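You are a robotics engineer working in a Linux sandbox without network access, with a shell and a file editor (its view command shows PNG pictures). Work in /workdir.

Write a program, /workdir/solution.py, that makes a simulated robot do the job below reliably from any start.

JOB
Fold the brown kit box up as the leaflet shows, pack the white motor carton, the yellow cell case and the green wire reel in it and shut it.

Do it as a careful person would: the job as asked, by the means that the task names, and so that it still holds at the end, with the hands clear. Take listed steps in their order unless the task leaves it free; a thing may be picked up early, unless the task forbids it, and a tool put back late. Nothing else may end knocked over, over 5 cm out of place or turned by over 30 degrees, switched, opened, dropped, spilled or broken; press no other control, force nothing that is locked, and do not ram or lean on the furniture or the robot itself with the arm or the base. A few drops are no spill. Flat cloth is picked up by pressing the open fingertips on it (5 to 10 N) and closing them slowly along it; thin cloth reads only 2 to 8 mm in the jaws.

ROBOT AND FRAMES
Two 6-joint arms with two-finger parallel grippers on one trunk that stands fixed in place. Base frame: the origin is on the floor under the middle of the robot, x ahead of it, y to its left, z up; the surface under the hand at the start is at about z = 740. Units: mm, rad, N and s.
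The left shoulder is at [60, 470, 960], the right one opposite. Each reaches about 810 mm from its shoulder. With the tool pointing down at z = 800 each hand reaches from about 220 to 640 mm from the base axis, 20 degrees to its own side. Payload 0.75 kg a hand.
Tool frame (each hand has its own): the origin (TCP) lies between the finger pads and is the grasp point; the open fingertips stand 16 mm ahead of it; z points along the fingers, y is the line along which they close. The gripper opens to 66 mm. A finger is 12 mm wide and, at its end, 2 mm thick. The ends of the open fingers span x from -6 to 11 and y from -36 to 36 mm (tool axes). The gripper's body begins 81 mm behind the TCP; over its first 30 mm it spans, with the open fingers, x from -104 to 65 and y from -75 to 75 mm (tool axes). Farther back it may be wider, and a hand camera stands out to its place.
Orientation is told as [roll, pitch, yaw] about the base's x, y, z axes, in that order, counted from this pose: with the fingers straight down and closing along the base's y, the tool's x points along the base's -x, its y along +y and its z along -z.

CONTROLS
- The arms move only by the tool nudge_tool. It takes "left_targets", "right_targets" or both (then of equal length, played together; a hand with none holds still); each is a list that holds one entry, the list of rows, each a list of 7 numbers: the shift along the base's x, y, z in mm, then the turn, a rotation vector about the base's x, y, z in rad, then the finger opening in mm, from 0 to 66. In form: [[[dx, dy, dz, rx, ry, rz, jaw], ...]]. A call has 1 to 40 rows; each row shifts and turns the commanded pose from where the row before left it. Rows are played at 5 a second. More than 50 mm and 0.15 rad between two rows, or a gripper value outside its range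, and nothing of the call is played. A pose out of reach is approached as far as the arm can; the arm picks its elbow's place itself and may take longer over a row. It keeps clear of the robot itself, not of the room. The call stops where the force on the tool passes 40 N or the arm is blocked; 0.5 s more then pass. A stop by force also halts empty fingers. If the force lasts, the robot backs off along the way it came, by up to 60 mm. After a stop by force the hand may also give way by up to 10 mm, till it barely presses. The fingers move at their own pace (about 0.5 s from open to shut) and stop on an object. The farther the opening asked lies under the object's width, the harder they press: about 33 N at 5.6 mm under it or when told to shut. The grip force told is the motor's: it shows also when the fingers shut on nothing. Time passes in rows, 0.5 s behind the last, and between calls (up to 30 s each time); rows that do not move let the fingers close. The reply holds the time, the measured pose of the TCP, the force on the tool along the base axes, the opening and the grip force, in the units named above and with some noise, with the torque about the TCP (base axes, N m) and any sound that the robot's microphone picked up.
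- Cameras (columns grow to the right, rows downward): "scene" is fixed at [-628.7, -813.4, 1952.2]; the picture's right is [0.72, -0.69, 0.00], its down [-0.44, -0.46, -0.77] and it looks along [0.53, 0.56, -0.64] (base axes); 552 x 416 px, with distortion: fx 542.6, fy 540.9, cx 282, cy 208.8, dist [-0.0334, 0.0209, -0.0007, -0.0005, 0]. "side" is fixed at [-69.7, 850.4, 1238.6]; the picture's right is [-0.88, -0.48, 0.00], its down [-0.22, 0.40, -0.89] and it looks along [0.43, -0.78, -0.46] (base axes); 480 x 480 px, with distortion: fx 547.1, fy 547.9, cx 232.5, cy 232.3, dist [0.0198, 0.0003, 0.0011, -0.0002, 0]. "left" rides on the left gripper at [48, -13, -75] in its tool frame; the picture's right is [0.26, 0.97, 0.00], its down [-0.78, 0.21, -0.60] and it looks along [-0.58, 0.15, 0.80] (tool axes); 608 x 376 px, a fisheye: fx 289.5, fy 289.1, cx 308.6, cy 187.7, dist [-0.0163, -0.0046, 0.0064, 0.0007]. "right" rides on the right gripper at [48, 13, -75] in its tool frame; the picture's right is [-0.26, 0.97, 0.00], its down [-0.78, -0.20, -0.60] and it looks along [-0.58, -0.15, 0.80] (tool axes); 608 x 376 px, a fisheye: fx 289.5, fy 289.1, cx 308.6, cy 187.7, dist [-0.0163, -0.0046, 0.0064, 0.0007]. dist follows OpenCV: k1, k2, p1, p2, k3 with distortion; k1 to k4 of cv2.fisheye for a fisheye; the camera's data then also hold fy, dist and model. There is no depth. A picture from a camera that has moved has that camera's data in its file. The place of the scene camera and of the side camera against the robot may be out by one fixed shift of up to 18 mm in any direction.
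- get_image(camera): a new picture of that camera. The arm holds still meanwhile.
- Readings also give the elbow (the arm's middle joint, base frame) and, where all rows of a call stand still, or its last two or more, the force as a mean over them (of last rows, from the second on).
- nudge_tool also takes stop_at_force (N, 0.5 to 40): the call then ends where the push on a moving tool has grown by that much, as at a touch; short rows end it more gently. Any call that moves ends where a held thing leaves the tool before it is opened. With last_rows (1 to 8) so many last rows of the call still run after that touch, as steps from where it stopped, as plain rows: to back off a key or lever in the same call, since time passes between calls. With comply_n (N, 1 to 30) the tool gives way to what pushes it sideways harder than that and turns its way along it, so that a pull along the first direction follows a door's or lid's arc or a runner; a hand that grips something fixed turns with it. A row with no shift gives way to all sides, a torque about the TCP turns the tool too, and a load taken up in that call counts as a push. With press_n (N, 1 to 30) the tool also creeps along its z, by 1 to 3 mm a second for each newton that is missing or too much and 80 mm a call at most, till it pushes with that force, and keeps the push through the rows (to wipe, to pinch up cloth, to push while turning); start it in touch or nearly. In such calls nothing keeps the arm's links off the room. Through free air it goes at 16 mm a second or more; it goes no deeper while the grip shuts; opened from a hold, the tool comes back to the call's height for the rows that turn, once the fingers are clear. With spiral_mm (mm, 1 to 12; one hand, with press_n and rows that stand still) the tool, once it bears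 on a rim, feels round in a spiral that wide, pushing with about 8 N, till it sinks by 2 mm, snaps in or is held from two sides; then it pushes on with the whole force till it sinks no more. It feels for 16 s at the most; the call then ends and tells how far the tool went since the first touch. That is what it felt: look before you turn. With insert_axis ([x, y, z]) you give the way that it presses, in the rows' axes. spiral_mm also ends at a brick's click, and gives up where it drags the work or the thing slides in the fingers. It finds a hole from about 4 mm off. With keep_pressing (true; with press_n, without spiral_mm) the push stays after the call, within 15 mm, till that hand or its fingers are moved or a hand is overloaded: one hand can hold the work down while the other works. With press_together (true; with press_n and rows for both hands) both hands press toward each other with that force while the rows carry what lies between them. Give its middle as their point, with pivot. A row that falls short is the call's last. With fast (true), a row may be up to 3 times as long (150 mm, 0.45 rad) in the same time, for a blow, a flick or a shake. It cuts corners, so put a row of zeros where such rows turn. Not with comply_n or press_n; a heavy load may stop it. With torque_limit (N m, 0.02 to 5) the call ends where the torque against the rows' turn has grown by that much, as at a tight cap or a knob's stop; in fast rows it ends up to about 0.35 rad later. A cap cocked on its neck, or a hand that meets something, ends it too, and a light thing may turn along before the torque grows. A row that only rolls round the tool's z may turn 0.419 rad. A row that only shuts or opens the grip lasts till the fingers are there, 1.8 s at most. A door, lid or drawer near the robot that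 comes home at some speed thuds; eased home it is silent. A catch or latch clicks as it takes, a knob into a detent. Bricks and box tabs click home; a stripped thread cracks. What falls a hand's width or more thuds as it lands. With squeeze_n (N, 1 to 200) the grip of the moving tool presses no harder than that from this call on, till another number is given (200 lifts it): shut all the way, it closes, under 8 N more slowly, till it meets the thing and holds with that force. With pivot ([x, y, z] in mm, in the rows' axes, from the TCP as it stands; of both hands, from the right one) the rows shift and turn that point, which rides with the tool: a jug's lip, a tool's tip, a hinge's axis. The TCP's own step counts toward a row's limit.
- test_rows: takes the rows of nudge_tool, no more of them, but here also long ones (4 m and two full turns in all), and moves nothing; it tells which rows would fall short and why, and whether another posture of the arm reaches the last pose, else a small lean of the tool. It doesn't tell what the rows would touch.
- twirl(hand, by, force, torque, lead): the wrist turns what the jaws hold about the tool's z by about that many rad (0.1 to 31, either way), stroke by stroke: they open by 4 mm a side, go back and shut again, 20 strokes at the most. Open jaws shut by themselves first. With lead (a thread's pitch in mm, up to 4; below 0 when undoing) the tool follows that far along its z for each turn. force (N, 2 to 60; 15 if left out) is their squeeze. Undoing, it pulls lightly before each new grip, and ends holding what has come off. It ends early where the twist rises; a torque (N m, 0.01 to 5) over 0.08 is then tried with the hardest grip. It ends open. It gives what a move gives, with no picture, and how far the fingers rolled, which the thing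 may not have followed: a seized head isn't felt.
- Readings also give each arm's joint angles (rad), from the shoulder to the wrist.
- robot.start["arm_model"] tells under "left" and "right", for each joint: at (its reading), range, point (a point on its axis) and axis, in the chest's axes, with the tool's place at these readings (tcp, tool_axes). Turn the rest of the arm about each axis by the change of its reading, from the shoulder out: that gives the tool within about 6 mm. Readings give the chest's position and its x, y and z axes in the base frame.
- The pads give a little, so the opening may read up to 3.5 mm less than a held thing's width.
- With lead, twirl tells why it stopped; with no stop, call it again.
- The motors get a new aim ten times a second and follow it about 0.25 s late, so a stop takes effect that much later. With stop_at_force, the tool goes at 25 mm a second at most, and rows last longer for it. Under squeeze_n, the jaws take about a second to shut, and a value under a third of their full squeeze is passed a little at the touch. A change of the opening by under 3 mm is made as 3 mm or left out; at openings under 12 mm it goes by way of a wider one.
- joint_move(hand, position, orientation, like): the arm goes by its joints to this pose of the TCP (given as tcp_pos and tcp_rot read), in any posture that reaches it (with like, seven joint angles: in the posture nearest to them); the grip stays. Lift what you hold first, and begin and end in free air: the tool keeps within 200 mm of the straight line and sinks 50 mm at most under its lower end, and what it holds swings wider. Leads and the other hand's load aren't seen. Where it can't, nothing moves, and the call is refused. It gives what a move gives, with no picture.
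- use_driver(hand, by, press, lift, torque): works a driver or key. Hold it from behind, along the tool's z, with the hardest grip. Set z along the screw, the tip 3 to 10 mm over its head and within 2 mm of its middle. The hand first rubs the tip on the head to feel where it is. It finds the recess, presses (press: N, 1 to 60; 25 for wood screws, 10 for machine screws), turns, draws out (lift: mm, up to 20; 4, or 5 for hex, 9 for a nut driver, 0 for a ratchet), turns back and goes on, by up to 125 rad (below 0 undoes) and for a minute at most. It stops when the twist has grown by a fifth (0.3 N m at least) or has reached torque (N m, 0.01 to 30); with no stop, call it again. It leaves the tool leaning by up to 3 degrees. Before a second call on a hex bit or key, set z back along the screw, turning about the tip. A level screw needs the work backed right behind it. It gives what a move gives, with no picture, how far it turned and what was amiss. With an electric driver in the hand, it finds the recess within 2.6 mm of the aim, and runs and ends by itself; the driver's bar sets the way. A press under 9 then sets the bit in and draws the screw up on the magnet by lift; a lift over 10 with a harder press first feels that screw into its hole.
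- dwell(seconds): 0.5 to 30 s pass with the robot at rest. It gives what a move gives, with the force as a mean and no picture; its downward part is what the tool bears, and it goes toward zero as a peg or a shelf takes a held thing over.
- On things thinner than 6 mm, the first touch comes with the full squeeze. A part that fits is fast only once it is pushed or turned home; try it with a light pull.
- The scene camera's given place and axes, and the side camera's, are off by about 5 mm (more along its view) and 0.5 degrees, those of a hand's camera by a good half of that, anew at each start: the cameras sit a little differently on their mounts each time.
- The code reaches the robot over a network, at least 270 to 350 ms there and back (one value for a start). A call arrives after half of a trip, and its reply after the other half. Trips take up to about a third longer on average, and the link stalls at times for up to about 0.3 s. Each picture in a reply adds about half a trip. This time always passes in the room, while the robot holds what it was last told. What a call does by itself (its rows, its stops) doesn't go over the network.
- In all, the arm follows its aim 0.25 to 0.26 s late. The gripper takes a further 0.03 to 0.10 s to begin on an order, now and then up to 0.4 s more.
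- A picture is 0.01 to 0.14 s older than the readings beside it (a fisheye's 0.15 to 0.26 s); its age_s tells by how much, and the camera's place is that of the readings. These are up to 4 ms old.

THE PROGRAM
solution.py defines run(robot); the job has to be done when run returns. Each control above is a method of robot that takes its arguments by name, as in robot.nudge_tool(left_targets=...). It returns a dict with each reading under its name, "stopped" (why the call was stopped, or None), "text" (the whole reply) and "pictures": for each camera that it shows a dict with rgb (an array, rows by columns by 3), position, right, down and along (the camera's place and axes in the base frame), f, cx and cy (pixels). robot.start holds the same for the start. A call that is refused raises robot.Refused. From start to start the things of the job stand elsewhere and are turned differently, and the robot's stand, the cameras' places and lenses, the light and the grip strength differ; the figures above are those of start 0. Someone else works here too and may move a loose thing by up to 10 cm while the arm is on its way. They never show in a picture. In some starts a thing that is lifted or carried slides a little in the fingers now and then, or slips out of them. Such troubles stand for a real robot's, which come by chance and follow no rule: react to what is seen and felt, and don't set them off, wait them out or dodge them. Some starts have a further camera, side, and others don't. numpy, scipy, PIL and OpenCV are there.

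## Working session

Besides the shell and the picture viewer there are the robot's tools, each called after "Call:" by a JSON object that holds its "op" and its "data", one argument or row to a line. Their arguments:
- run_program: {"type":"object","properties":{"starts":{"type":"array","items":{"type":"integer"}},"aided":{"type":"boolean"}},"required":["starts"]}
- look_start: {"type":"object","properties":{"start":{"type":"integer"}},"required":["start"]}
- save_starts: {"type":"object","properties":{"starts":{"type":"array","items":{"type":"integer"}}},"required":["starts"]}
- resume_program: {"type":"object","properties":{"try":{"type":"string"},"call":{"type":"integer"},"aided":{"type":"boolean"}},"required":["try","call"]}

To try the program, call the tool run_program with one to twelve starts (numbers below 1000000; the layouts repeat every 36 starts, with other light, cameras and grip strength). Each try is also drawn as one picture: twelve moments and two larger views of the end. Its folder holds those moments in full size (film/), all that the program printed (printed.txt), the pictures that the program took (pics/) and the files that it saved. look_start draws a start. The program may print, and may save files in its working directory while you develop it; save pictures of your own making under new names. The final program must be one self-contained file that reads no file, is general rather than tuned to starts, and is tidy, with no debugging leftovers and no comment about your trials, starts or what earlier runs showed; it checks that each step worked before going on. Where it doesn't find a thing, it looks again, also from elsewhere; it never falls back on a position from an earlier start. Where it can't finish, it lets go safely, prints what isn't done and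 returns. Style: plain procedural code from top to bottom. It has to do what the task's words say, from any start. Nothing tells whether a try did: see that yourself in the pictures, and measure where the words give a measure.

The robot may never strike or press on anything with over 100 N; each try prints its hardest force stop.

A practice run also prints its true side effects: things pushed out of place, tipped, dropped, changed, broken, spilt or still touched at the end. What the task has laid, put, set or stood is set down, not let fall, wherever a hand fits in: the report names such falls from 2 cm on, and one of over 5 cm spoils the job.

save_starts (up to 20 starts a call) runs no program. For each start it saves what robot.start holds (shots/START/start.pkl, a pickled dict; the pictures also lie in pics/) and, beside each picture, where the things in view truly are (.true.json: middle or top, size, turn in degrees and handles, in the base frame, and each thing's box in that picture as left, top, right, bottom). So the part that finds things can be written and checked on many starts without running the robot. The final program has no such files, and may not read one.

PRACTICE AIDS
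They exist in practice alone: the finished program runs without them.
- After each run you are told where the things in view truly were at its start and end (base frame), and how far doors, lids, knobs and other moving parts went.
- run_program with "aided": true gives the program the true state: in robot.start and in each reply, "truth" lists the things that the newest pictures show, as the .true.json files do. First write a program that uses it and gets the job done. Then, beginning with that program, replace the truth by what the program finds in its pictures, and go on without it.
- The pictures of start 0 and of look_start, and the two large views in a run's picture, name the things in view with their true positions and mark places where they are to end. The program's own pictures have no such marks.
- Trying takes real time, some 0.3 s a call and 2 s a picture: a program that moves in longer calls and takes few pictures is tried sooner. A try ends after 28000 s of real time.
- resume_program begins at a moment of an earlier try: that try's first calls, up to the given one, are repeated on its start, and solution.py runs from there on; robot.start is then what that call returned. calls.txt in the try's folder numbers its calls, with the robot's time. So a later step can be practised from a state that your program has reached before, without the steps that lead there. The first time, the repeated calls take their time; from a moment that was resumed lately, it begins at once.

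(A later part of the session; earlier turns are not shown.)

```bash
cd /workdir; cat dev/prim.py
```

```text
from ctl import *
# name: hand, hinge point, outward azimuth, length, hand heading in the flap's frame
FLAPS={'side+':('left',(86.5,-55),0,49,90),'side-':('left',(-86.5,-55),180,49,-90),
       'wing+':('right',(82,255),0,39,-90),'wing-':('right',(-82,255),180,39,90),
       'flap':('right',(0,313.5),90,40,90),'inner':('left',(0,-147.4),-90,45.1,-90),'top':('left',(0,-140.5),-90,52,-90)}
def fake(g):
    if type(G['robot']).__name__=='Mock': G['robot'].fake=g
def eased(h,p,R):
    """the pose, leant away from the shoulder as far as the reach needs"""
    d=(p-shoulder(h))*[1,1,0]; ax=np.cross(unit(d),[0,0,1])
    for t in range(0,45,1):
        Q=Rot.from_rotvec(ax*D(t)).as_matrix()@R; q=ik(h,p-Q@TIP,Q)
        if q is not None and q[1]<1.13 and q[2]>.45: break
    return p,Q
def swing(h,a,b,jaw):
    """free move whose turn follows the joints, so that the wrist never wraps round"""
    qa=ik(h,a[0]-a[1]@TIP,a[1],like=G[h]['q']); qb=ik(h,b[0]-b[1]@TIP,b[1])
    if qb is None: raise RuntimeError(f'{h} cannot reach {b[0]}')
    turn=sum(Rot.from_matrix(fk(h,qa+(qb-qa)*k/8)[1]@fk(h,qa+(qb-qa)*(k+1)/8)[1].T).magnitude() for k in range(8))
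    n=int(max(np.linalg.norm(b[0]-a[0])/35,turn/.11))+1
    return [(*eased(h,a[0]+(b[0]-a[0])*k/n,fk(h,qa+(qb-qa)*k/n)[1]),jaw) for k in range(1,n+1)]
def travel(h,p,R,jaw,z=840,tag='go'):
    if G[h].get('lost'): a,Q=aim(h); follow({h:[(*eased(h,a+[0,0,dz],Q),G[h]['jaw']) for dz in(20,45,55,48,40,35,35)]},'refind',True)
    a=aim(h); z=max(z,p[2]); v=[]
    if a[0][2]<z-5: b=eased(h,np.r_[a[0][:2],z],a[1]); v+=line(a,b,G[h]['jaw'],step=35); a=b
    b=eased(h,np.r_[p[:2],z],R); v+=swing(h,a,b,jaw)+line(b,(p,R),jaw,step=35)
    follow({h:v+v[-1:]},tag,True)
def drag(x,y,yaw):
    b=G['box']; P={'left':((0,-110),lean(D(100),D(10),D(90))),'right':((0,200),lean(D(-100),D(10),D(-90)))}
    at=lambda h,z,f=0:(W([*P[h][0],z]),WR(P[h][1]),0,(0,0,-f))
    for h in P: travel(h,*at(h,25)[:3])
    follow({h:[at(h,z) for z in(14,7)]+[at(h,3,f) for f in(3,7,7)] for h in P},'press'); v={h:[] for h in P}; a=np.array([b['x'],b['y'],b['yaw']]); d=np.array([x,y,yaw])-a; d[2]=(d[2]+np.pi)%(2*np.pi)-np.pi
    for k in np.r_[np.linspace(0,1,11)[1:],1]:
        b['x'],b['y'],b['yaw']=a+k*d
        for h in P: v[h].append(at(h,3,7))
    follow(v,'drag'); follow({h:[at(h,z) for z in(3,12,40,70)] for h in P},'up')
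def park(h): travel(h,np.array([330,-SGN[h]*380,900.]),lean(SGN[h]*D(45),0),66)
def cs(a): return np.array([np.cos(D(a)),np.sin(D(a))])
def start_flap(name,bias=0,peek=False):
    h,hinge,out,L,az=FLAPS[name]; B=Rz(D(out)); H=np.array([*hinge,1.5]); base=lean(D(az),D(8 if name=='side-' else 5)); d={'inner':3,'top':6}.get(name,8)
    def row(x,z,g,phi,jaw,push=0):
        """inner fingertip at x,z; fingers g apart"""
        T=B@Ry(-D(phi+bias)); R=T@base
        return (W(H+B@[x,0,z]+T@[g/2,0,0]),WR(R),jaw,(0,0,-push),TIP-R.T@T@[g/2,0,0])
    def inner():
        p=B.T@(inbox(tip(h)[0])-H); c=B.T@WR(np.eye(3)).T@tip(h)[1][:,1]; return (p-np.sign(c[0])*c*gap(h)/2)[[0,2]]
    def slipped():
        follow({h:[(aim(h)[0]+[0,0,z],aim(h)[1],G[h]['jaw']) for z in(6,20,45)]},'slip'); look(name+' slipped'); return False
    g=L+d+2; x0=-d-5; travel(h,*row(x0+6,14,g,-5,min(66,g+6))[:3]); fake(g-2)
    follow({h:[row(x0+6,z,g,-5,min(66,g+6)) for z in(9,6,4)]+[row(x0+x,3.2,g,-5,j,2) for x,j in((6,g+6),(4,g+3),(2,g),(0,g),(0,g))]},'butt',squeeze_n=200)
    t=-np.degrees(3/g)-.3
    follow({h:[row(x0,1.5,g,t,j,p) for j,p in((g,5),(g,10),(g,14),(L-8,14),(L-8,14))]+[row(x0,1.5,g,p,L-8,14) for p in(-2,-.5,2,5)]},'pinch',squeeze_n=7)
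    g=gap(h); x=inner()[0]-1
    if g<L-5: return slipped()
    follow({h:[row(x,1.5,g,p,L-10,14) for p in(8,12,16,20,24)]},'lift',squeeze_n=11)
    if peek: snap('scene',f'{name} lifted')
    g=gap(h); x,z=inner()
    if g<L-7: return slipped()
    root=x+max(g+1.5-L,0)/cs(24)[0]; w=L*cs(10)[0]; g0=min(66,w+d+8); x1=root+w+6-g0; fake(w+2)
    v=[row(x,1.5,g,p,g+3,10) for p in(18,13,9)]+[row(x,3,g,9,g+3)]+[row(x-(g0-g)/2,5,g0,9,g0)]*2
    v+=[row(x1,z,g0,-1.5,g0) for z in(6,5,3)]+[row(x1,1.5,g0,-1.5,g0,p) for p in(5,10,14)]
    follow({h:v},'regrip',squeeze_n=200)
    follow({h:[row(x1,1.5,g0,-1.5,w-12,14)]*3},'squeeze',squeeze_n=12); g=gap(h); x=inner()[0]
    follow({h:[row(x,1.5,g,p,w-12,14) for p in np.linspace(-1.5,48,11)[1:]]},'lever')
    if peek: snap('scene',f'{name} levered')
    g=gap(h); x,z=inner()
    if g<w-9: return slipped()
    follow({h:[row(x,1.5,g,p,g+3,10) for p in(42,36,30,24)]+[row(x,3,g,20,g+8)]+[row(x-4,z,g+10,p,min(66,g+14)) for z,p in((6,16),(6,12),(20,6),(45,0),(70,0))]},'off',squeeze_n=200)
    aside(h); look(name+' rest',**{name:30}); return True
def pusher(name,R,at):
    """rows for the outer pad as it folds a flap over its crease: angle of the flap, clearance outward, share of the force"""
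    _,hinge,out,L,_=FLAPS[name]; B=Rz(D(out)); H=np.array([*hinge,1.5]); H[int(name!='flap')]=at; corner=5*np.hypot(*R[:2,2])
    def row(a,clear=0,share=1,rise=0,depth=8.):
        c,s=cs(a); r=L-depth; g=np.interp(a,[40,95],[64,18])
        x,z=(L*c+1.5*s,L*s-1.5*c-depth+corner) if a<90 else (r*c+1.5*s,r*s-1.5*c+corner)
        f=share*((1.25*a+22)/(L if a<90 else r)+(L>45)*np.interp(a,[125,145],[0,8])); fx,fz=(-f*s,f*c) if a>90 else (-max(f,2.5*share),0)
        return (W(H+B@[x+clear-g/2,0,z+rise]),WR(R),g,WR(B)@[fx,0,fz],TIP+R.T@B@[g/2,0,0])
    return row
def push_over(name,top=160,hold=2,peek=False):
    if name=='flap':
        h,o='right','left'; pin(o,(0,150),lean(D(90),D(38)),14); f=pusher('flap',lean(D(180),D(3)),0)
    else:
        at=0 if name[0]=='s' else 238; sx=1 if name[-1]=='+' else -1; far=W([sx,at,0])[0]>W([0,at,0])[0]
        h,o=('left','right') if far==(W([0,at,0])[1]>0) else ('right','left')
        pin(o,(-sx*52,at+20*SGN[o]),lean(D(-90*SGN[o]),D(38)),14); f=pusher(name,lean(D(-90*SGN[h]),D(34)),at+20*SGN[h])
    fake(0); each=lambda keys,tag:follow({h:[f(*k) for k in keys]},tag,squeeze_n=200)
    travel(h,*f(26,10,0,25)[:3])
    each([(26,c,s,z,10) for c,s,z in((10,0,12),(10,0,3),(9,0,0),(5,0,0),(2,.3,0),(0,.7,0))]+[(a,0,1,0,np.interp(a,[26,90],[10,8])) for a in np.linspace(26,100,15)[1:]],'raise')
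    if peek: snap('scene','raised')
    each([(a,) for a in np.r_[np.linspace(100,top,11)[1:],top]],'over')
    if peek: snap('scene','over')
    wait(hold); each([(a,0,(a-95)/65) for a in np.linspace(top,95,9)[1:]]+[(95,c,0,z) for c,z in((6,0),(10,2),(11,12),(11,30),(11,55))],'release')
    lift(o,70); aside(h,o); look(name+' pushed',**{name:89})
def pin(h,at,R,force=10):
    fake(0); travel(h,W([*at,25]),WR(R),0); follow({h:[(W([*at,z]),WR(R),0,(0,0,-f)) for z,f in((14,0),(7,0),(3,0),(3,4),(3,8),(3,force),(3,force))]},'pin',squeeze_n=200)
def lift(h,dz=60,jaw=None):
    p,R=aim(h); follow({h:[(p+[0,0,z],R,G[h]['jaw'] if jaw is None else jaw) for z in(0,6,dz/3+4,dz*2/3+2,dz)]},'up')
def aside(*hands):
    follow({h:line(aim(h),(aim(h)[0]+[0,-SGN[h]*80,25],aim(h)[1]),G[h]['jaw'],n=3) for h in hands},'up')
def fold_ear(name,top=155,hold=2,r=42,z=30):
    sx=1 if name[-1]=='+' else -1; sy=-1 if name[0]=='f' else 1; h='left' if sy<0 else 'right'; H=np.array([86.5*sx,88*sy,0]); fake(3)
    if sy>0: r-=3
    def row(a,jaw,z=z,out=0,push=0):
        T=Rz(D(a)*sx*sy); return (*eased(h,W(H+T@[sx*out,sy*r,z]),WR(T@lean(D(90*sy*sx),0))),jaw,(0,0,-push))
    a0=-25; travel(h,*row(a0,56,70)[:3]); follow({h:[row(a0,56,zz) for zz in(55,42,z,z)]+[row(a0,j) for j in(30,0,0,0)]},'take',squeeze_n=200)
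    follow({h:[row(a,0) for a in np.r_[np.linspace(a0,top,24)[1:],top]]},'turn'); wait(hold)
    follow({h:[row(a,0) for a in np.linspace(top,88,9)[1:]]+[row(88,24)]*2+[row(88,24,zz) for zz in(45,65,90)]},'back'); look(name+' rest',**{name:85})
def spline(keys,n):
    k=np.array(keys,float); t=np.linspace(0,len(k)-1,(len(k)-1)*n+1)[1:]
    return np.array([np.interp(t,np.arange(len(k)),c) for c in k.T]).T
def roll_front(peek=True,scoop=True,X=-45):
    h='left'; base=lean(D(180),D(3)); fake(0)
    def at(u,z,phi,g,fu=0,fz=0,jaw=None,X=X):
        """inner fingertip u inside the front crease, z above the table; hand leaning out by phi; fingers g apart"""
        T=Rx(D(phi)); R=T@base
        return (W([X,-91.5+u,z]+T@[0,-g/2,0]),WR(R),g if jaw is None else jaw,WR(np.eye(3))@[0,fu,fz],TIP+R.T@T@[0,g/2,0])
    def pk(t):
        if peek: snap('scene',t)
    if scoop:
        travel(h,*at(-120,12,35,0)[:3])
        follow({h:[at(*k) for k in((-118,6,35,0),(-114,3,35,0),(-109,2.5,35,0),(-104,2.5,35,0,1))]+[at(*k) for k in spline([(-104,2.5,35,0,1,0),(-98,6,35,0,3,0),(-90,22,35,0,3,0),(-79,40,35,0,2,0),(-60,55,35,0,2,0),(-38,63,35,0,1,0)],3)]},'scoop',squeeze_n=200); pk('scoop')
    follow({h:[at(*k) for k in spline([(-38,63,35,0,1,0),(-30,67,30,25,1,0),(-22,70,25,50,1,0),(-22,70,25,50,1,0),(0,72,20,50,1,0),(16,68,20,50,1,-1),(27,60,20,50,1,-2),(30,52,20,48,0,-3),(30,44,18,40,0,-4),(28,36,15,34,0,-4)],3)]},'sweep')
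    follow({h:[at(*k) for k in spline([(28,36,15,34,0,-4),(25,29,10,28,0,-3),(21,24,5,22,0,-2)],3)]},'fork'); pk('fork')
    follow({h:[at(u,z,p,g,0,-3,j) for u,z,p,g,j in((18,21,2,19,0),(15,19,0,16,0),(12,18,0,13,0),(8.4,18,0,10,0),(8.4,18,0,10,0))]},'clamp'); pk('clamp')
    follow({h:[at(8.4,z,0,10,0,-f,0) for z,f in((16,6),(15,9),(14,12),(13,14),(13,14))]},'seat'); pk('seat')
    R=lean(D(225),D(37),D(-90)); dn=R[:,1]*np.sign(-R[2,1])*2
    P=lambda z,f=0:(W(np.array([66,-91.5+6,z])-dn),WR(R),0,(0,0,-f)); L=lambda z,f=0,j=0:at(8.4,z,0,10,0,-f,j)
    lift('right',75); travel('right',*P(75)[:3],z=815)
    follow({'left':[L(20,0,14),L(21,0,14),L(21,0,14),L(21),L(21),L(21),L(21),L(21)]},'light',squeeze_n=8); pk('light')
    follow({'right':[P(68),P(62),P(58),P(56,4),P(55,8),P(54,12),P(54,12)]},'press'); pk('12')
    follow({'right':[P(53,16),P(52,18),P(52,18)],'left':[L(20,4),L(18,6),L(17,6)]},'press'); pk('18')
    follow({'right':[P(51,21),P(51,23),P(51,23)],'left':[L(16,6),L(15,6),L(14,6)]},'press'); pk('23')
    follow({'left':[L(14,6)]*4},'firm',squeeze_n=200); pk('firm')
    lift('right',50); follow({h:[at(18.5,z,0,30) for z in(15,15,15,35,60,90)]},'off'); look('rolled')
def on_lid(a,b,r,n=0):
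    """point r along the lid and n outside it, with the back wall at a and the lid at b"""
    c,s=cs(a+b); return np.r_[0,np.array([91.5,1.5])+49.1*cs(a)+r*np.array([c,s])+n*np.array([s,-c])]
def tipped(p,t): return Rx(D(t))@(np.asarray(p,float)-[0,-93,0])+[0,-93,0]
def hold_front(x=50,z=22,jaw=0,t=0): return (W(tipped([x,-88,z],t)),WR(Rx(D(t))@lean(D(180),D(G['lean']))),jaw)
def clamp_front(ln=4):
    G['lean']=ln; fake(9); travel('left',*hold_front(z=75,jaw=40))
    follow({'left':[hold_front(z=z,jaw=j) for z,j in((58,40),(40,40),(28,40),(22,40),(22,20),(22,0),(22,0),(22,0))]},'clamp',squeeze_n=200)
def raise_lid(peek=True):
    h='right'; fake(0)
    def row(t,a,b,n=0):
        tilt=np.interp(t+a+b,[30,80],[45,35]); s=max(t+a+b,114-tilt)
        return (W(tipped(on_lid(a,b,173,1.5),t)+np.r_[-10,-18*cs(s)+(n+2)*cs(s-90)]),WR(lean(D(-105),D(tilt),D(90))),0)
    both=lambda keys,tag:follow({h:[row(*k) for k in keys],'left':[hold_front(t=k[0]) for k in keys]},tag)
    follow({'left':[hold_front(t=t) for t in np.linspace(0,22,8)]},'tilt')
    travel(h,*row(22,-6,-3,35)[:3],z=900)
    if peek: snap('scene','tilted')
    both(spline([(22,-6,-3,35),(22,-6,-3,0),(22,6,4,0),(18,22,10,0),(10,42,12,0),(3,66,12,0),(0,90,14,0),(0,90,30,0),(0,90,47,0)],4),'raise')
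    if peek: snap('scene','up')
    follow({h:[row(0,*k) for k in spline([(90,47,0),(72,34,0),(52,20,0),(48,18,25)],4)]},'back'); lift(h,60); park(h)
def turn_tray(x,y,yaw):
    b=G['box']; a=np.array([b['x'],b['y'],b['yaw']]); d=np.array([x,y,yaw])-a; d[2]=(d[2]+np.pi)%(2*np.pi)-np.pi; v=[]; fake(9)
    for k in np.r_[np.linspace(0,1,19)[1:],1]: b['x'],b['y'],b['yaw']=a+k*d; v.append(hold_front())
    follow({'left':v},'turn'); let_go()
def let_go(): follow({'left':[hold_front(z=z,jaw=34) for z in(22,22,22,40,60,85)]},'let go')
ITEMS={'carton':('white motor carton',78,36,30,(32,-24)),'case':('yellow cell case',74,42,22,(-31,-24)),'reel':('green wire reel',54,54,28,(0,42))}
def ok(h,p,R):
    q=ik(h,p-R@TIP,R); return q is not None and q[1]<1.15 and q[2]>.42 and abs(q[5])<2.9 and abs(q[4])>.3 and abs(q[3])<1.6
def pack(name,T):
    full,L,w,H,slot=ITEMS[name]; t=T[full]; c=np.r_[t['centre'][:2],747]; h='left' if c[1]>0 else 'right'; to=W([*slot,10]); best=None
    for tilt in(0,8,16,24,32):
        for az in(np.radians(np.arange(-180,180,15)) if name=='reel' else D(t['yaw'])+np.array([0,np.pi])):
            for bz in G['box']['yaw']+D(np.array([-90])):
                for roll in(0,np.pi):
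                    Ra,Rb=lean(az,D(tilt),roll),lean(bz,D(tilt),roll)
                    if all(ok(h,p+[0,0,dz],R) for p,R in((c,Ra),(to,Rb)) for dz in(0,70)):
                        cost=tilt+10*abs(ik(h,c,Ra)[5]-ik(h,to,Rb)[5])+40*(roll==0)
                        if best is None or cost<best[0]: best=(cost,Ra,Rb,tilt,np.degrees(az),roll)
    log('grasp',name,best[0],best[3:]); Ra,Rb=best[1:3]; fake(w); j=min(66,w+22)
    travel(h,c+[0,0,60],Ra,j); follow({h:[(c+[0,0,z],Ra,j) for z in(40,22,8,0,0)]+[(c,Ra,0)]*6},'grip',squeeze_n=20)
    travel(h,to+[0,0,65],Rb,0,z=812); follow({h:[(to+[0,0,z],Rb,0) for z in(45,25,10,3,0)]+[(to,Rb,0,(0,0,-3))]*2},'set')
    follow({h:[(to+[0,0,z],Rb,min(66,w+9)) for z in(0,0,0,12,35,60,90)]},'open',squeeze_n=200); park(h)
    T=snap('scene',name)[1]; sync()
    if full in T: log(name,f1(inbox(np.array(T[full]['centre']))),T[full]['yaw'],T[full]['tilt'])
def shut_lid(peek=True):
    S={'left':1,'right':-1}; fake(0)
    def row(h,a,b,r,x,k=3,f=0,n=0,dy=0,fz=0):
        """rear fingertip behind the lid at r, x; k: how far the fork has been turned round the lid's edge"""
        s=S[h]; K=np.array([[.88,-.12,.46,-20,0,38],[.75,.05,.65,-28,0,32.5],[.5,.25,.83,-37,0,22.3],[.5,.25,.83,-34,23.4,13.5]])
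        ax,v=np.array([np.interp(k,range(4),c) for c in K.T]).reshape(2,3)*[s,1,1]; R=frame(-ax,y=-s*v)
        return (W(on_lid(a,b,r,4+n)+[s*x,dy,0]-v/2),WR(R),43,WR(np.eye(3))@[-s*f,0,-fz])
    both=lambda keys,tag:follow({h:[row(h,*k) for k in keys] for h in S},tag,squeeze_n=200)
    pk=lambda t:peek and snap('scene',t)
    for h in S: travel(h,*row(h,34,13,135,120,0,0,12)[:3],z=900)
    both(spline([(34,13,135,120,0,0,12),(34,13,135,70,0,0,12),(46,18,130,70,.4,0,12),(58,23,125,70,1,0,10),(72,28,112,70,2,0,3),(76,30,105,72,3,0,0)],4),'raise'); pk('raised')
    both(spline([(76,30,105,72,3,0),(77,31,105,61,3,2),(78,32,105,50,3,4)],4),'squeeze'); pk('squeezed')
    rear=lambda a,b:100-27*np.sin(D(a+b-120))
    carry=lambda keys:both([(a,b,rear(a,b),50,3,4) for a,b in spline(keys,4)],'carry')
    carry([(78,32),(83,40),(87,50)]); pk('b')
    carry([(87,50),(90,62),(91,72)]); pk('c')
    both([(91,72,rear(91,72),x,3,0,n) for x,n in((52,0),(57,0),(63,0),(68,1),(70,4),(75,12),(85,30),(95,55))],'release'); park('right'); look('tucked',back=90,lid=70)
    tuck(np.degrees(G['box']['lid']))
def tuck(b0):
    h='left'; R=lean(D(180),D(42))
    def row(b,out=0,n=0,f=0):
        """near fingertip on the lid, far pad on the flap"""
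        edge=on_lid(90,b,173); y=edge[1]-1.5-out; z=edge[2]-(64.5-out)/np.tan(D(b))+4.8+n
        return (W([42,y+33,z]),WR(R),66,WR(np.eye(3))@[0,0,-f])
    travel(h,*row(b0,22,35)[:3],z=900)
    follow({h:[row(b0,*k) for k in spline([(22,35),(20,3),(5,3),(-3,2)],3)]+[row(73,-3,0,2)]*2},'tuck'); snap('scene','tuck')
    follow({h:[row(b,-3,0,2) for b in(74,75,76,77,78,79,80)]},'tuck'); snap('scene','80')
    follow({h:[row(b,o,0,3) for b,o in((82,0),(84,3),(86,4),(88,4),(90,4))]+[row(90,4,0,f) for f in(5,7,7)]},'shut'); snap('scene','shut')
    lift(h,70); look('free'); wait(25); look('25s')
```

```bash
cd /workdir; cat dev/boxm.py dev/flatfit.py dev/cam.py; cat solution.py
```

```text
from base import *
from cam import proj_c, camRt
from scipy.ndimage import gaussian_filter1d, map_coordinates
# panel: parent, hinge point, hinge axis, outline (anticlockwise), kind of each outline edge (o free edge, h own hinge, - skip)
def _panels():
    P={'base':(None,None,None,[(86.5,-91.5),(86.5,91.5),(-86.5,91.5),(-86.5,-91.5)],'----'),
     'front':('base',(0,-91.5),(-1,0),[(87.5,-91.5),(-87.5,-91.5),(-87.5,-140.5),(87.5,-140.5)],'hc-c'),
     'top':('front',(0,-140.5),(-1,0),[(83,-140.5),(-83,-140.5),(-83,-147.4),(83,-147.4)],'----'),
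     'inner':('top',(0,-147.4),(-1,0),[(83,-147.4),(-83,-147.4),(-83,-192.5),(-64,-192.5),(-61,-196),(-29,-196),(-26,-192.5),(26,-192.5),(29,-196),(61,-196),(64,-192.5),(83,-192.5)],'-oo-o-o-o-oo'),
     'back':('base',(0,91.5),(1,0),[(-87.5,91.5),(87.5,91.5),(87.5,140.6),(-87.5,140.6)],'hc-c'),
     'lid':('back',(0,140.6),(1,0),[(-82,140.6),(82,140.6),(82,313.5),(-82,313.5)],'h---'),
     'flap':('lid',(0,313.5),(1,0),[(-76,313.5),(76,313.5),(66,353.7),(-66,353.7)],'hooo')}
    for s,n in((1,'+'),(-1,'-')):
        for name,par,pt,ax,poly,kind in(
          ('side','base',(86.5,0),(0,-1),[(86.5,88),(86.5,-88),(135.5,-88),(135.5,88)],'h-o-'),
          ('fear','side'+n,(0,-88),(-1,0),[(133.5,-88),(89.5,-88),(89.5,-147),(122,-147),(133.5,-126)],'hcooo'),
          ('bear','side'+n,(0,88),(1,0),[(89.5,88),(134.5,88),(134.5,125),(122,143.5),(89.5,143.5)],'hoooc'),
          ('wing','lid',(82,0),(0,-1),[(82,303),(82,147),(95,151),(110,168),(121,190),(121,292)],'h-oooo')):
            poly=[(s*x,y) for x,y in poly]
            if s<0: poly=[poly[1],poly[0]]+poly[:1:-1]; kind=kind[0]+kind[:0:-1]
            P[name+n]=(par,(s*pt[0],pt[1]),(ax[0],s*ax[1]),poly,kind)
    return P
PANELS=_panels(); HINGES=[n for n in PANELS if n!='base']
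def rod(a,t):
    K=np.array([[0,-a[2],a[1]],[a[2],0,-a[0]],[-a[1],a[0],0]]); return np.eye(3)+np.sin(t)*K+(1-np.cos(t))*K@K
def placed(box):
    """box: dict x,y,yaw + hinge angles (rad). Returns for each panel R,t mapping flat (X,Y,Z above mid plane) to base frame"""
    T={'base':(Rz(box['yaw']),np.array([box['x'],box['y'],741.5]))}
    for n,(par,pt,ax,_,_) in PANELS.items():
        if par:
            R,t=T[par]; H=rod((*ax,0),box.get(n,0.)); o=np.array([*pt,0.]); T[n]=(R@H,t+R@(o-H@o))
    return T
TN={'side+':'right side','side-':'left side','fear+':'right front ear','fear-':'left front ear','bear+':'right back ear','bear-':'left back ear','wing+':'right lid wing','wing-':'left lid wing','front':'front wall','top':'wall top','inner':'inner wall','back':'back wall','lid':'lid','flap':'lid flap'}
def box_from_truth(T,old=None):
    b=dict(old or {}); t=T.get('brown kit box')
    if t is None: return b
    b.update(x=t['centre'][0],y=t['centre'][1],yaw=D(t['yaw'])); A=[(0,0)]; Bp=[t['centre'][:2]]
    for n,v in TN.items():
        if 'brown kit box '+v in T: b[n]=D(T['brown kit box '+v]['now'])
    PV={'side+':(86.5,0),'side-':(-86.5,0),'front':(0,-91.5),'back':(0,91.5),'lid':(0,140.6),'flap':(0,313.5),'top':(0,-140.5),'inner':(0,-147.4),'fear+':(111.8,-88),'fear-':(-111.8,-88),'bear+':(111.8,88),'bear-':(-111.8,88),'wing+':(82,227.3),'wing-':(-82,227.3)}
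    P=placed({**b,'x':0,'y':0,'yaw':0})
    for n,v in PV.items():
        k='brown kit box '+TN[n]
        if k in T and all('brown kit box '+TN[m] in T for m in chain(n)): R,o=P[n]; A.append((R@[*v,0]+o)[:2]); Bp.append(T[k]['pivot'][:2])
    A=np.array(A,float); Bp=np.array(Bp,float)
    if len(A)>3:
        a=A-A.mean(0); c=Bp-Bp.mean(0); y=np.arctan2((a[:,0]*c[:,1]-a[:,1]*c[:,0]).sum(),(a*c).sum()); o=Bp.mean(0)-Rz(y)[:2,:2]@A.mean(0); b.update(x=o[0],y=o[1],yaw=y)
    return b
def chain(n):
    out=[]
    while n!='base': out.append(n); n=PANELS[n][0]
    return out
def draw(p,box,cam=None,k=1,col=(0,255,255)):
    R,t=cam or camRt(p); im=cv2.resize(p['rgb'][:,:,::-1],None,fx=k,fy=k,interpolation=cv2.INTER_CUBIC); T=placed(box)
    for n,(_,_,_,poly,_) in PANELS.items():
        a=np.array(poly+poly[:1],float); Q=np.concatenate([np.linspace(a[i],a[i+1],10) for i in range(len(poly))]); Q=(np.c_[Q,np.full(len(Q),1.5)]@T[n][0].T+T[n][1]-t)@R
        if (Q[:,2]>-20).all(): cv2.polylines(im,[(((proj_c(p,Q)+.5)*k-.5)*8).astype(np.int32)],False,col,1,cv2.LINE_AA,3)
    return im
from boxm import *
def flat_marks(ds=9):
    segs=[]
    for n,(_,_,_,poly,kind) in PANELS.items():
        for i,k in enumerate(kind):
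            if k in'oh': segs.append((poly[i],poly[(i+1)%len(poly)],k))
    segs+=[((-80,-144),(80,-144),'h')]
    for s in(1,-1): segs+=[((s*88.5,-92),(s*88.5,-140),'c'),((s*88.5,92),(s*88.5,140),'c'),((s*26,-84.6),(s*64,-84.6),'c')]
    P=[];T=[];K=[]
    for a,b,k in segs:
        a=np.array(a,float);b=np.array(b,float);L=np.linalg.norm(b-a);n=max(1,int(L/ds))
        for i in range(n): P.append(a+(b-a)*(i+.5)/n); T.append((b-a)/L); K.append(k)
    return np.array(P),np.array(T),np.array(K)
MP,MT,MK=flat_marks(); MN=MT[:,::-1]*[1,-1]
def channels(p):
    f=np.log(p['rgb'].astype(np.float32)+4); lum=f.mean(2); hue=cv2.GaussianBlur(f[...,0]+f[...,2]-2*f[...,1],(0,0),1.)
    r=cv2.GaussianBlur(p['rgb'].astype(np.float32),(0,0),1.); warm=((r[...,0]-r[...,2])>0.13*r[...,0]+6)&(r[...,0]>np.percentile(r[...,0],85)*.33)
    ok=cv2.morphologyEx(warm.astype(np.uint8),cv2.MORPH_CLOSE,np.ones((9,9),np.uint8)); ok=cv2.erode(ok,np.ones((5,5),np.uint8))
    return lum,hue,ok
def responses(p,ch,R,t,W,ds=.5):
    """R,t: camera in the blank's frame (z=0 the table)"""
    lum,hue,okm=ch; s=np.arange(-W-10,W+10.1,ds); a=np.linspace(-4.5,4.5,7)
    z=np.where((MK=='o')&(((t[:2]-MP)*MN).sum(1)>0),0.5,3.)
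    Q=MP[:,None,None]+s[None,:,None,None]*MN[:,None,None]+a[None,None,:,None]*MT[:,None,None]
    uv=proj_c(p,(np.concatenate([Q,np.broadcast_to(z[:,None,None,None],Q.shape[:-1]+(1,))],-1)-t)@R); co=[uv[...,1],uv[...,0]]
    L=map_coordinates(lum,co,order=1,mode='nearest').mean(2); H=map_coordinates(hue,co,order=1,mode='nearest').mean(2); ok=map_coordinates(okm,co,order=0).min(2)
    m=len(s)//2; px=np.linalg.norm(uv[:,m+2,3]-uv[:,m-2,3],axis=1)/(4*ds)
    g=lambda v,sg,o:gaussian_filter1d(v,sg/ds,axis=1,order=o,mode='nearest')*(sg/ds)**o*2.5
    r=np.where((MK=='o')[:,None],np.minimum(np.abs(g(L,1.2,1)),.2)/.12*.5+np.clip(-g(H,2.,1)/.06,-1,1)*.7+np.clip(g(L,2,1)/.15,-.5,.5)*.4,np.where((MK=='h')[:,None],np.clip(g(L,2.,2)/.06,-1,1.3),np.clip(g(L,1.3,2)/.15,-1,1.5)))
    ok=cv2.erode(ok,np.ones((1,int(8/ds)+1),np.uint8))>0
    keep=np.abs(s)<=W
    return s[keep],np.where(ok,r,0)[:,keep],ok[:,keep],px,z
def fit_flat(p,R,t,prior=(.05,10.),sched=((26,(14,10,7,5)),(12,(5,3.5,2.5)),(6,(2.5,2,1.5))),show=False):
    ch=channels(p); R0_,t0=R,t
    for W,sigs in sched:
        s,r,ok,px,z=responses(p,ch,R,t,W); use=(ok.mean(1)>.5)&(px>.25); P=np.c_[MP,z][use]; N=np.c_[MN,0*z][use]; r=r[use]; px=px[use]; Ra,ta=R,t
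        if use.sum()<10: return None
        rays=(P[:,None]+s[None,:,None]*N[:,None]-ta)@Ra
        for sg in sigs:
            for it in range(3):
                d=rays@R.T; H=t+d*((P[:,2:3]-t[2])/d[...,2])[...,None]; e=((H-P[:,None])*N[:,None]).sum(2)
                sd=np.maximum(sg,.8/px)[:,None]; w=np.exp(4*np.minimum(r,1.1)+1.5*r-.5*(e/sd)**2)*(r>.15); tot=w.sum(1); conf=tot/(tot+6*sd[:,0]/.5)
                w=w/(tot[:,None]+1e-9); em=(w*e).sum(1); var=(w*e*e).sum(1)-em**2; dm=(w[...,None]*d).sum(1)+1e-9; v=dm*((P[:,2]-t[2])/dm[:,2])[:,None]
                n2=N-np.outer((N*dm).sum(1)/dm[:,2],[0,0,1]); J=np.c_[np.cross(v,n2),n2]
                wt=conf/(.15*var+.3**2+(.4/px)**2+(.25*sg)**2)
                Pi=np.diag([prior[0]**-2]*3+[prior[1]**-2]*3); x0=np.r_[Rot.from_matrix(R@R0_.T).as_rotvec(),t-t0]
                A=J.T@(wt[:,None]*J)+Pi; x=-np.linalg.solve(A,J.T@(wt*em)+Pi@x0)
                R=Rot.from_rotvec(x[:3]).as_matrix()@R; t=t+x[3:]
    return dict(R=R,t=t,A=A-Pi,n=int(use.sum()),good=float(conf.sum()),em=em,use=use,conf=conf,px=px)
def cam_in_box(p,box):
    R,t=camRt(p); B=Rz(box['yaw']); return B.T@R,B.T@(t-[box['x'],box['y'],740])
def fit_multi(p,box):
    R,t=cam_in_box(p,box); best=None
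    for d in([0,0,0],[9,0,0],[-9,0,0],[0,9,0],[0,-9,0]):
        f=fit_flat(p,R,t+d)
        if f and(best is None or f['good']>best['good']): best=f
    return best
import numpy as np, cv2, json, pickle, glob
def loadpic(path):
    p=json.load(open(path.replace('.png','.json'))); p['rgb']=cv2.imread(path)[:,:,::-1].copy(); return p
def camRt(p):
    R=np.array([p['right'],p['down'],p['along']],float).T
    u,_,vt=np.linalg.svd(R); return u@vt,np.array(p['position'],float)
def proj_c(p,Q):
    Q=np.asarray(Q,float); d=p['dist']
    if p['model']=='fisheye':
        r=np.hypot(Q[...,0],Q[...,1])+1e-9; th=np.arctan2(r,Q[...,2]); t2=th*th
        s=th*(1+t2*(d[0]+t2*(d[1]+t2*(d[2]+t2*d[3]))))/r
        x,y=Q[...,0]*s,Q[...,1]*s
    else:
        z=np.maximum(Q[...,2],1e-3); a,b=Q[...,0]/z,Q[...,1]/z; r2=np.minimum(a*a+b*b,2.0)
        k=1+r2*(d[0]+r2*(d[1]+r2*d[4]))
        x=a*k+2*d[2]*a*b+d[3]*(r2+2*a*a); y=b*k+d[2]*(r2+2*b*b)+2*d[3]*a*b
    return np.stack([p['f']*x+p['cx'],p['fy']*y+p['cy']],-1)
def proj(p,P):
    R,t=camRt(p); return proj_c(p,(np.asarray(P,float)-t)@R)
def topdown(p,x0,x1,y0,y1,res=1.0,z=741):
    # picture: up = +x, left = +y
    X,Y=np.meshgrid(np.arange(x1,x0,-res),np.arange(y1,y0,-res),indexing='ij')
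    uv=proj(p,np.stack([X,Y,np.full_like(X,z,dtype=float)],-1)).astype(np.float32)
    return cv2.remap(p['rgb'],uv[...,0],uv[...,1],cv2.INTER_LINEAR)
def truth(s):
    T={}
    for f in glob.glob(f'/workdir/shots/{s}/pics/*.true.json'):
        for t in json.load(open(f))['things']: T[t['name']]=t
    return T
def start(s): return pickle.load(open(f'/workdir/shots/{s}/start.pkl','rb'))
import sys; sys.path.insert(0,'/workdir/dev')
from prim import *
def run(robot):
    resume(robot,'051',306) if robot.start['t']>0 else init(robot,CAL[14])
    try: main()
    except RuntimeError as e: log('stop',e); print(e)
    finally: save()
def main():
    shut_lid()
```

View /workdir/m.png

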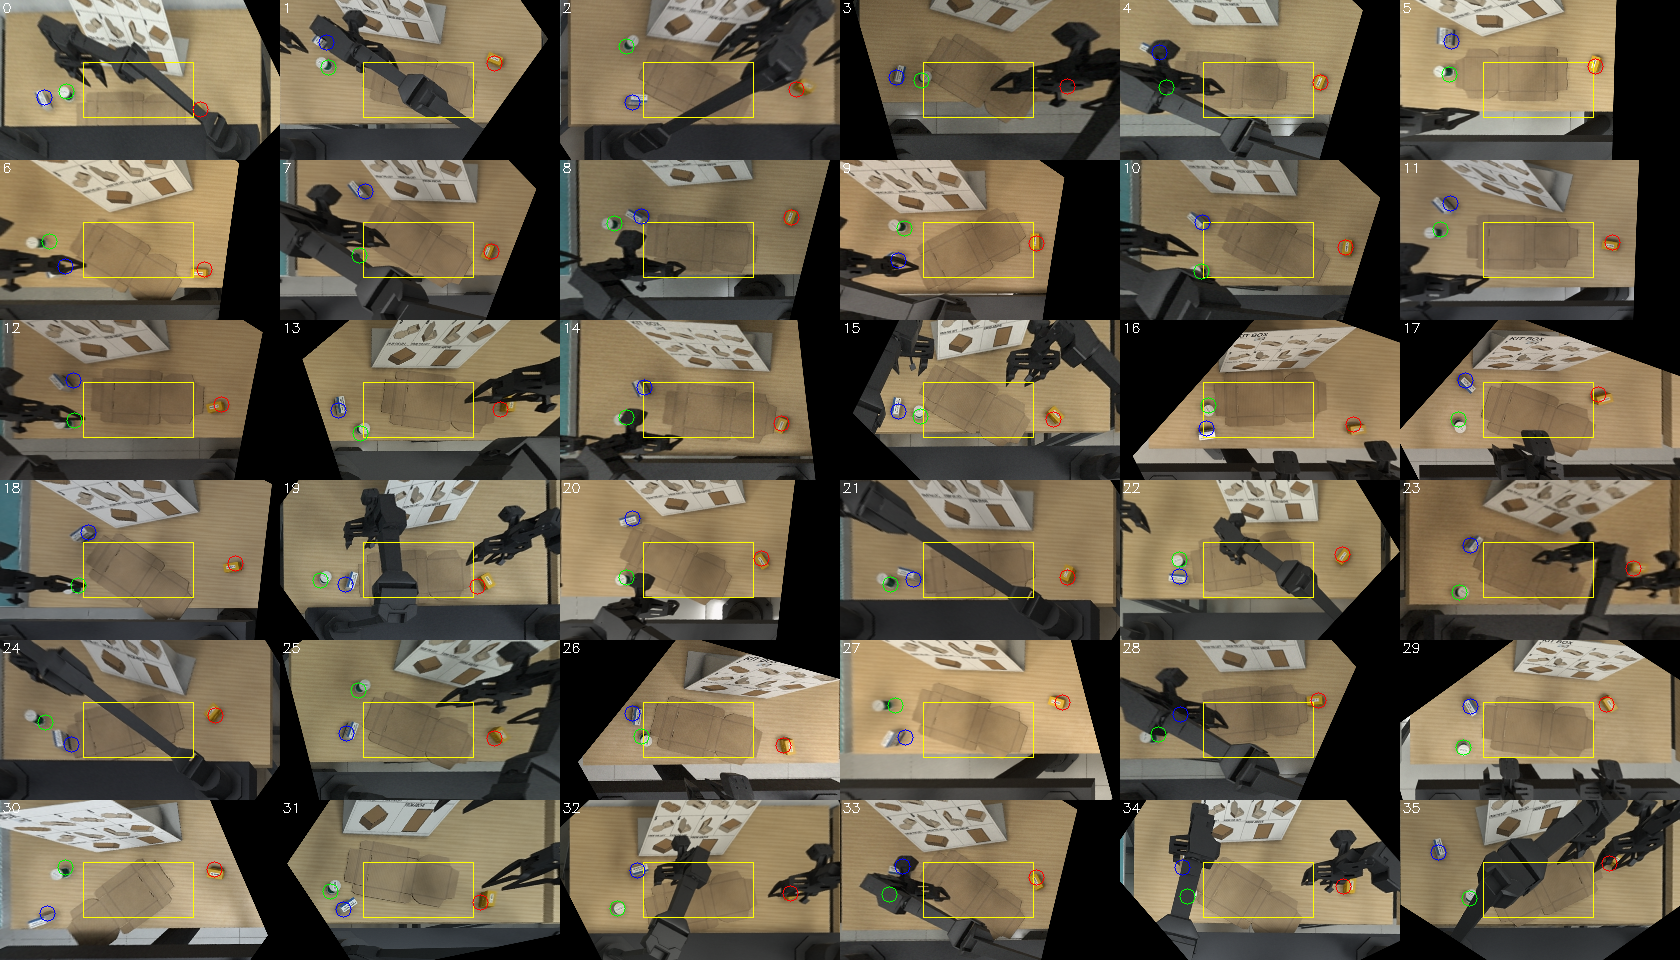

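```bash
cd /workdir; cat dev/mock.py dev/sheet.py dev/layouts.py dev/coll.py dev/l3.sh; ls runs | tr '\n' ' '; ls shots/14 shots/14/pics; cat shots/14/pics/*scene.true.json | head -c 2500
```

```text
import sys,runpy,os,json,glob,copy
sys.path.insert(0,'/workdir/dev')
from base import *
import cam,coll
class Mock:
    class Refused(Exception): pass
    def __init__(s,st,T):
        s.start=dict(st); s.start['truth']=s.T=T; s.P={h:pose(st,h) for h in SGN}; s.q={h:qof(st,h) for h in SGN}; s.n=0; s.t=0; s.j={h:66 for h in SGN}
    def rep(s):
        r={k:v for k,v in s.start.items() if k!='pictures'}; r['text']=''; r['t']=round(s.t,1); r['pictures']={}
        for h in SGN: r[h+'_tcp_pos']=list(s.P[h][0]); r[h+'_tcp_rot']=list(R2rpy(s.P[h][1])); r[h+'_joint angles']=list(np.insert(s.q[h],2,0)); r[h+'_finger_gap']=s.j[h]
        return r
    def nudge_tool(s,**kw):
        s.n+=1; H=[h for h in SGN if kw.get(h+'_targets')]; n=len(kw[H[0]+'_targets'][0]); assert 1<=n<=40; s.t+=n*.2; bad=set(); worst=(99,)
        for i in range(n):
            for h in H:
                r=kw[h+'_targets'][0][i]
                assert np.linalg.norm(r[:3])<=50 and np.linalg.norm(r[3:6])<=.15 and 0<=r[6]<=66,(s.n,r)
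                p,R=s.P[h]; s.P[h]=(p+r[:3],Rot.from_rotvec(r[3:6]).as_matrix()@R); q=ik(h,*s.P[h],like=s.q[h]); s.j[h]=max(r[6],getattr(s,'fake',0))
                if q is None: bad.add(h+' reach'); continue
                if (q<QLO+.02).any() or (q>QHI-.02).any(): bad.add(h+' limit%s'%np.where((q<QLO+.02)|(q>QHI-.02))[0])
                if np.abs(q-s.q[h]).max()>.4: bad.add(h+' fast')
                if abs(q[4])<.2: bad.add(h+' singular')
                s.q[h]=q
            C={h:coll.parts(h,*s.P[h],s.j[h]) for h in SGN}; g=coll.handgap(C['left'],C['right']); worst=min(worst,g)
            for h in H:
                for k,v in C[h].items():
                    if k[0]!='f' and v[:,2].min()<748: bad.add(f'{h} {k} low')
        if worst[0]<20: bad.add('hands %.0f %s %s'%worst)
        if bad: print('call',s.n,bad,*[s.q[h].round(1) for h in H])
        return s.rep()
    def dwell(s,seconds): s.n+=1; return s.rep()
    def get_image(s,camera): s.n+=1; return dict(pictures={camera:s.start['pictures'][camera]},truth=s.T,text='')
if __name__=='__main__':
    n=int(sys.argv[1]); os.makedirs('/tmp/mock',exist_ok=True); os.chdir('/tmp/mock'); open('log.txt','w')
    st=cam.start(n); T=list(cam.truth(n).values())
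    if len(sys.argv)>2:
        rec=pickle.load(open(glob.glob(f'/workdir/runs/{sys.argv[2]}*/rec.pkl')[0],'rb')); x=[x for x in rec if x['n']==int(sys.argv[3])][-1]; st={**st,**x['r']}
        for h in SGN: st[h+'_tcp_pos']=x['st'][h]['cmd'][0]; st[h+'_tcp_rot']=R2rpy(x['st'][h]['cmd'][1])
    m=Mock(st,T); runpy.run_path('/workdir/solution.py')['run'](m); print('ok',m.n,'calls',m.t)
import sys,pickle,glob,cv2,numpy as np
d=sorted(glob.glob('/workdir/runs/*'))[-1] if sys.argv[1]=='-' else glob.glob(f'/workdir/runs/{sys.argv[1]}*')[0]
R=[x for x in pickle.load(open(d+'/rec.pkl','rb')) if x['kind']=='pic']
sel=[int(a) for a in sys.argv[2:]]; R=[x for x in R if not sel or x['n'] in sel]; ims=[]
sys.path.insert(0,'/workdir/dev'); import cam
for x in R:
    im=x['pic']['rgb'][:,:,::-1]
    if x['cam'] in SGN if False else x['cam'] in('left','right'): im=cv2.resize(im[::-1,::-1][76:,64:544],(480,300))
    else:
        b=x['truth'].get('brown kit box',{}).get('centre',[400,0,740]); p=x['pic']; u,v=cam.proj(p,np.array(b)+[0,0,25]); w=p['f']/np.linalg.norm(np.array(b)-p['position'])*270
        k=240/w; im=cv2.warpAffine(im,np.array([[k,0,240-k*u],[0,k,150-k*v]]),(480,300),flags=cv2.INTER_CUBIC)
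    im=im.copy(); cv2.putText(im,f"{x['n']} {x['tag']}",(4,14),0,.5,(0,255,255),1); ims.append(im)
c=3 if len(ims)>4 else 2
ims+=[0*ims[0]]*(-len(ims)%c); cv2.imwrite('/workdir/m.png',np.vstack([np.hstack(ims[i:i+c]) for i in range(0,len(ims),c)]))
import sys; sys.path.insert(0,'/workdir/dev')
from boxm import *; import cam
ims=[]; res=5.
for s in range(36):
    st=cam.start(s); im=cam.topdown(st['pictures']['scene'],50,850,-700,700,res=res)[:,:,::-1].copy(); T=cam.truth(s)
    px=lambda x,y:(int((700-y)/res),int((850-x)/res))
    cv2.rectangle(im,px(536,281),px(264,-269),(0,255,255),1)
    for n,c in(('white motor carton',(255,0,0)),('yellow cell case',(0,0,255)),('green wire reel',(0,255,0))):
        if n in T: cv2.circle(im,px(*T[n]['centre'][:2]),8,c,1)
    cv2.putText(im,str(s),(2,12),0,.45,(255,255,255),1); ims.append(im)
cv2.imwrite('/workdir/m.png',np.vstack([np.hstack(ims[i:i+6]) for i in range(0,36,6)]))
from boxm import *
def _box(lo,hi,ds=12):
    g=[np.linspace(a,b,max(2,int((b-a)/ds)+2)) for a,b in zip(lo,hi)]; P=np.stack(np.meshgrid(*g,indexing='ij'),-1).reshape(-1,3)
    return P[((P==lo)|(P==hi)).any(1)]
def _finger():
    out=[]
    for z in list(np.arange(16,-20,-3.))+list(np.arange(-20,-80,-6.)):
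        x0=np.interp(-z,[-16,55,62,80],[-2,-31,-24,-24]); x1=np.interp(-z,[-16,25,45,58,64,80],[8,19,26,26,18,18]); y0=np.interp(-z,[-16,5,70],[0,0,6]); y1=np.interp(-z,[-16,30,45,80],[2,23,27,28])
        for x in np.linspace(x0,x1,4): out+=[(x,y0,z),(x,y1,z)]
        out+=[(x0,(y0+y1)/2,z),(x1,(y0+y1)/2,z)]
    return np.array(out)
FING=_finger()
BODY={'rail':_box([-42,-77,-108],[-5,77,-74]),'body':_box([-42,-22,-140],[26,22,-81]),'d405':np.r_[_box([-106,-24,-140],[-62,24,-88]),_box([-120,-24,-140],[-100,24,-110])],'wrist':_box([-35,-35,-225],[35,35,-140],20)}
def parts(h,p,R,jaw):
    """p: TCP"""
    d=dict(BODY); d['eye']=_box([24,13*SGN[h]-12,-97],[64,13*SGN[h]+12,-73]); d['f+']=FING+[0,jaw/2,0]; d['f-']=FING*[1,-1,1]-[0,jaw/2,0]
    return {k:v@R.T+p for k,v in d.items()}
from scipy.spatial import cKDTree
def handgap(a,b):
    A=np.concatenate(list(a.values())); na=np.concatenate([[k]*len(v) for k,v in a.items()]); B=np.concatenate(list(b.values())); nb=np.concatenate([[k]*len(v) for k,v in b.items()])
    d,j=cKDTree(B).query(A); i=d.argmin(); return d[i],na[i],nb[j[i]]
# moves + pictures with only the named hinges
python - "$@" <<'P'
import sys,glob,re
d=sorted(glob.glob('/workdir/runs/*'))[-1]; keep=sys.argv[1].split(',') if len(sys.argv)>1 else []; lo=int(sys.argv[2]) if len(sys.argv)>2 else 0; hi=int(sys.argv[3]) if len(sys.argv)>3 else 9999
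for l in open(d+'/log.txt'):
    w=l.split()
    if not w or (w[0].isdigit() and (not lo<=int(w[0])<=hi or (w[1] in('go','up','refind') and 'stopped' not in l))): continue
    l=re.sub(r' ([a-z]+[+-]?)=\S+',lambda m:m[0] if m[1].rstrip('+-') in keep else '',l.rstrip())
    print(re.sub(r'\.0\b','',l).replace(' scene','')[:200])
P
003_start5 004_start8 005_start8 006_start14 007_start14 008_start14 009_start14 010_start14 011_start14 012_start14 013_start14 014_start14 015_start14 016_start14 017_start14 018_start14 019_start14 020_start14 021_start14 022_start14 023_start14 024_start14 025_start14 026_start14 027_start14 028_start14 029_start14 030_start14 031_start14 032_start14 033_start14 034_start14 035_start14 036_start14 037_start14 038_start14 039_start14 040_start14 041_start14 042_start14 043_start14 044_start14 045_start14 046_start14 047_start14 048_start14 049_start14 050_start14 051_start14 052_start14 053_start14 054_start14 055_start14 shots/14:
pics
start.pkl

shots/14/pics:
000_left.json
000_left.png
000_left.true.json
000_right.json
000_right.png
000_right.true.json
000_scene.json
000_scene.png
000_scene.true.json
000_side.json
000_side.png
000_side.true.json
{"time_s": 0.0, "things": [{"name": "brown kit box", "centre": [398.0, -18.0, 741.0], "size": [173.0, 183.0, 3.0], "yaw": 173.0, "tilt": 0, "foot_top_z": [740.0, 743.0], "box": [236, 199, 313, 261]}, {"name": "white motor carton", "centre": [512.0, 276.0, 755.0], "size": [78.0, 36.0, 30.0], "yaw": -154.0, "tilt": 0, "foot_top_z": [740.0, 770.0], "box": [311, 147, 339, 167]}, {"name": "brown kit box inside", "top": [398.0, -20.0, 743.0], "size": [146.0, 146.0], "yaw": 173.0}, {"name": "yellow cell case", "centre": [334.0, -409.0, 751.0], "size": [74.0, 42.0, 22.0], "yaw": -22.0, "tilt": 0, "foot_top_z":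 [740.0, 762.0], "box": [208, 340, 245, 373]}, {"name": "green wire reel", "centre": [361.0, 366.0, 754.0], "size": [54.0, 54.0, 28.0], "yaw": 20.0, "tilt": 0, "foot_top_z": [740.0, 768.0], "box": [272, 125, 289, 135]}, {"name": "brown kit box back wall", "centre": [385.0, -133.0, 741.0], "moves": "turns", "axis": [-0.99, 0.11, 0.0], "pivot": [387.0, -109.0, 741.0], "now": -0.0, "shut_open": [90.0, 0.0], "box": [232, 248, 300, 276]}, {"name": "brown kit box right back ear", "centre": [274.0, -120.0, 741.0], "handles": [[276.0, -142.0, 741.0]], "moves": "turns", "axis": [-0.99, 0.11, 0.0], "pivot": [277.0, -93.0, 741.0], "now": 0.0, "shut_open": [90.0, 0.0], "box": [216, 243, 236, 264]}, {"name": "brown kit box right front ear", "centre": [301.0, 111.0, 741.0], "handles": [[308.0, 134.0, 741.0]], "moves": "turns", "axis": [0.99, -0.11, 0.0], "pivot": [297.0, 82.0, 741.0], "now": -0.0, "shut_open": [90.0, 0.0], "box": [239, 183, 259, 199]}, {"name": "brown kit box inner wall", "centre": [418.0, 153.0, 741.0], "handles": [[420.0, 168.0, 741.0]], "moves": "turns", "axis": [0.99, -0.11, 0.0], "pivot": [415.0, 128.0, 741.0], "now": 0.0, "shut_open": [90.0, 0.0], "box": [261, 175, 318, 195]}, {"name": "brown kit box wall top", "centre": [415.0, 125.0, 741.0], "moves": "turns", "axis": [0.99, -0.11, 0.0], "pivot": [414.0, 122.0, 741.0], "now": -0.0, "shut_open": [90.0, 0.0], "box": [260, 186, 317, 196]}, {"name": "brown kit box front wall", "centre": [411.0, 98.0, 741.0], "moves": "turns", "axis": [0.99, -0.11, 0.0], "pivot": [408.0, 73.0, 741.0], "now": -0.0, "shut_open": [90.0, 0.0], "box": [255, 187, 318, 210]}, {"name": "brown kit box lid", "centre": [372.0, -244.0, 741.0], "moves": "turns", "axis": [-0.99, 0.11, 0.0], "pivot": [382.0, -158.0, 741.0], "now": 0.0, "shut_open":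 [90.0, 0.0], "box": [211, 262, 295, 336]}, {"name": "brown kit box right lid wing", "cen
```

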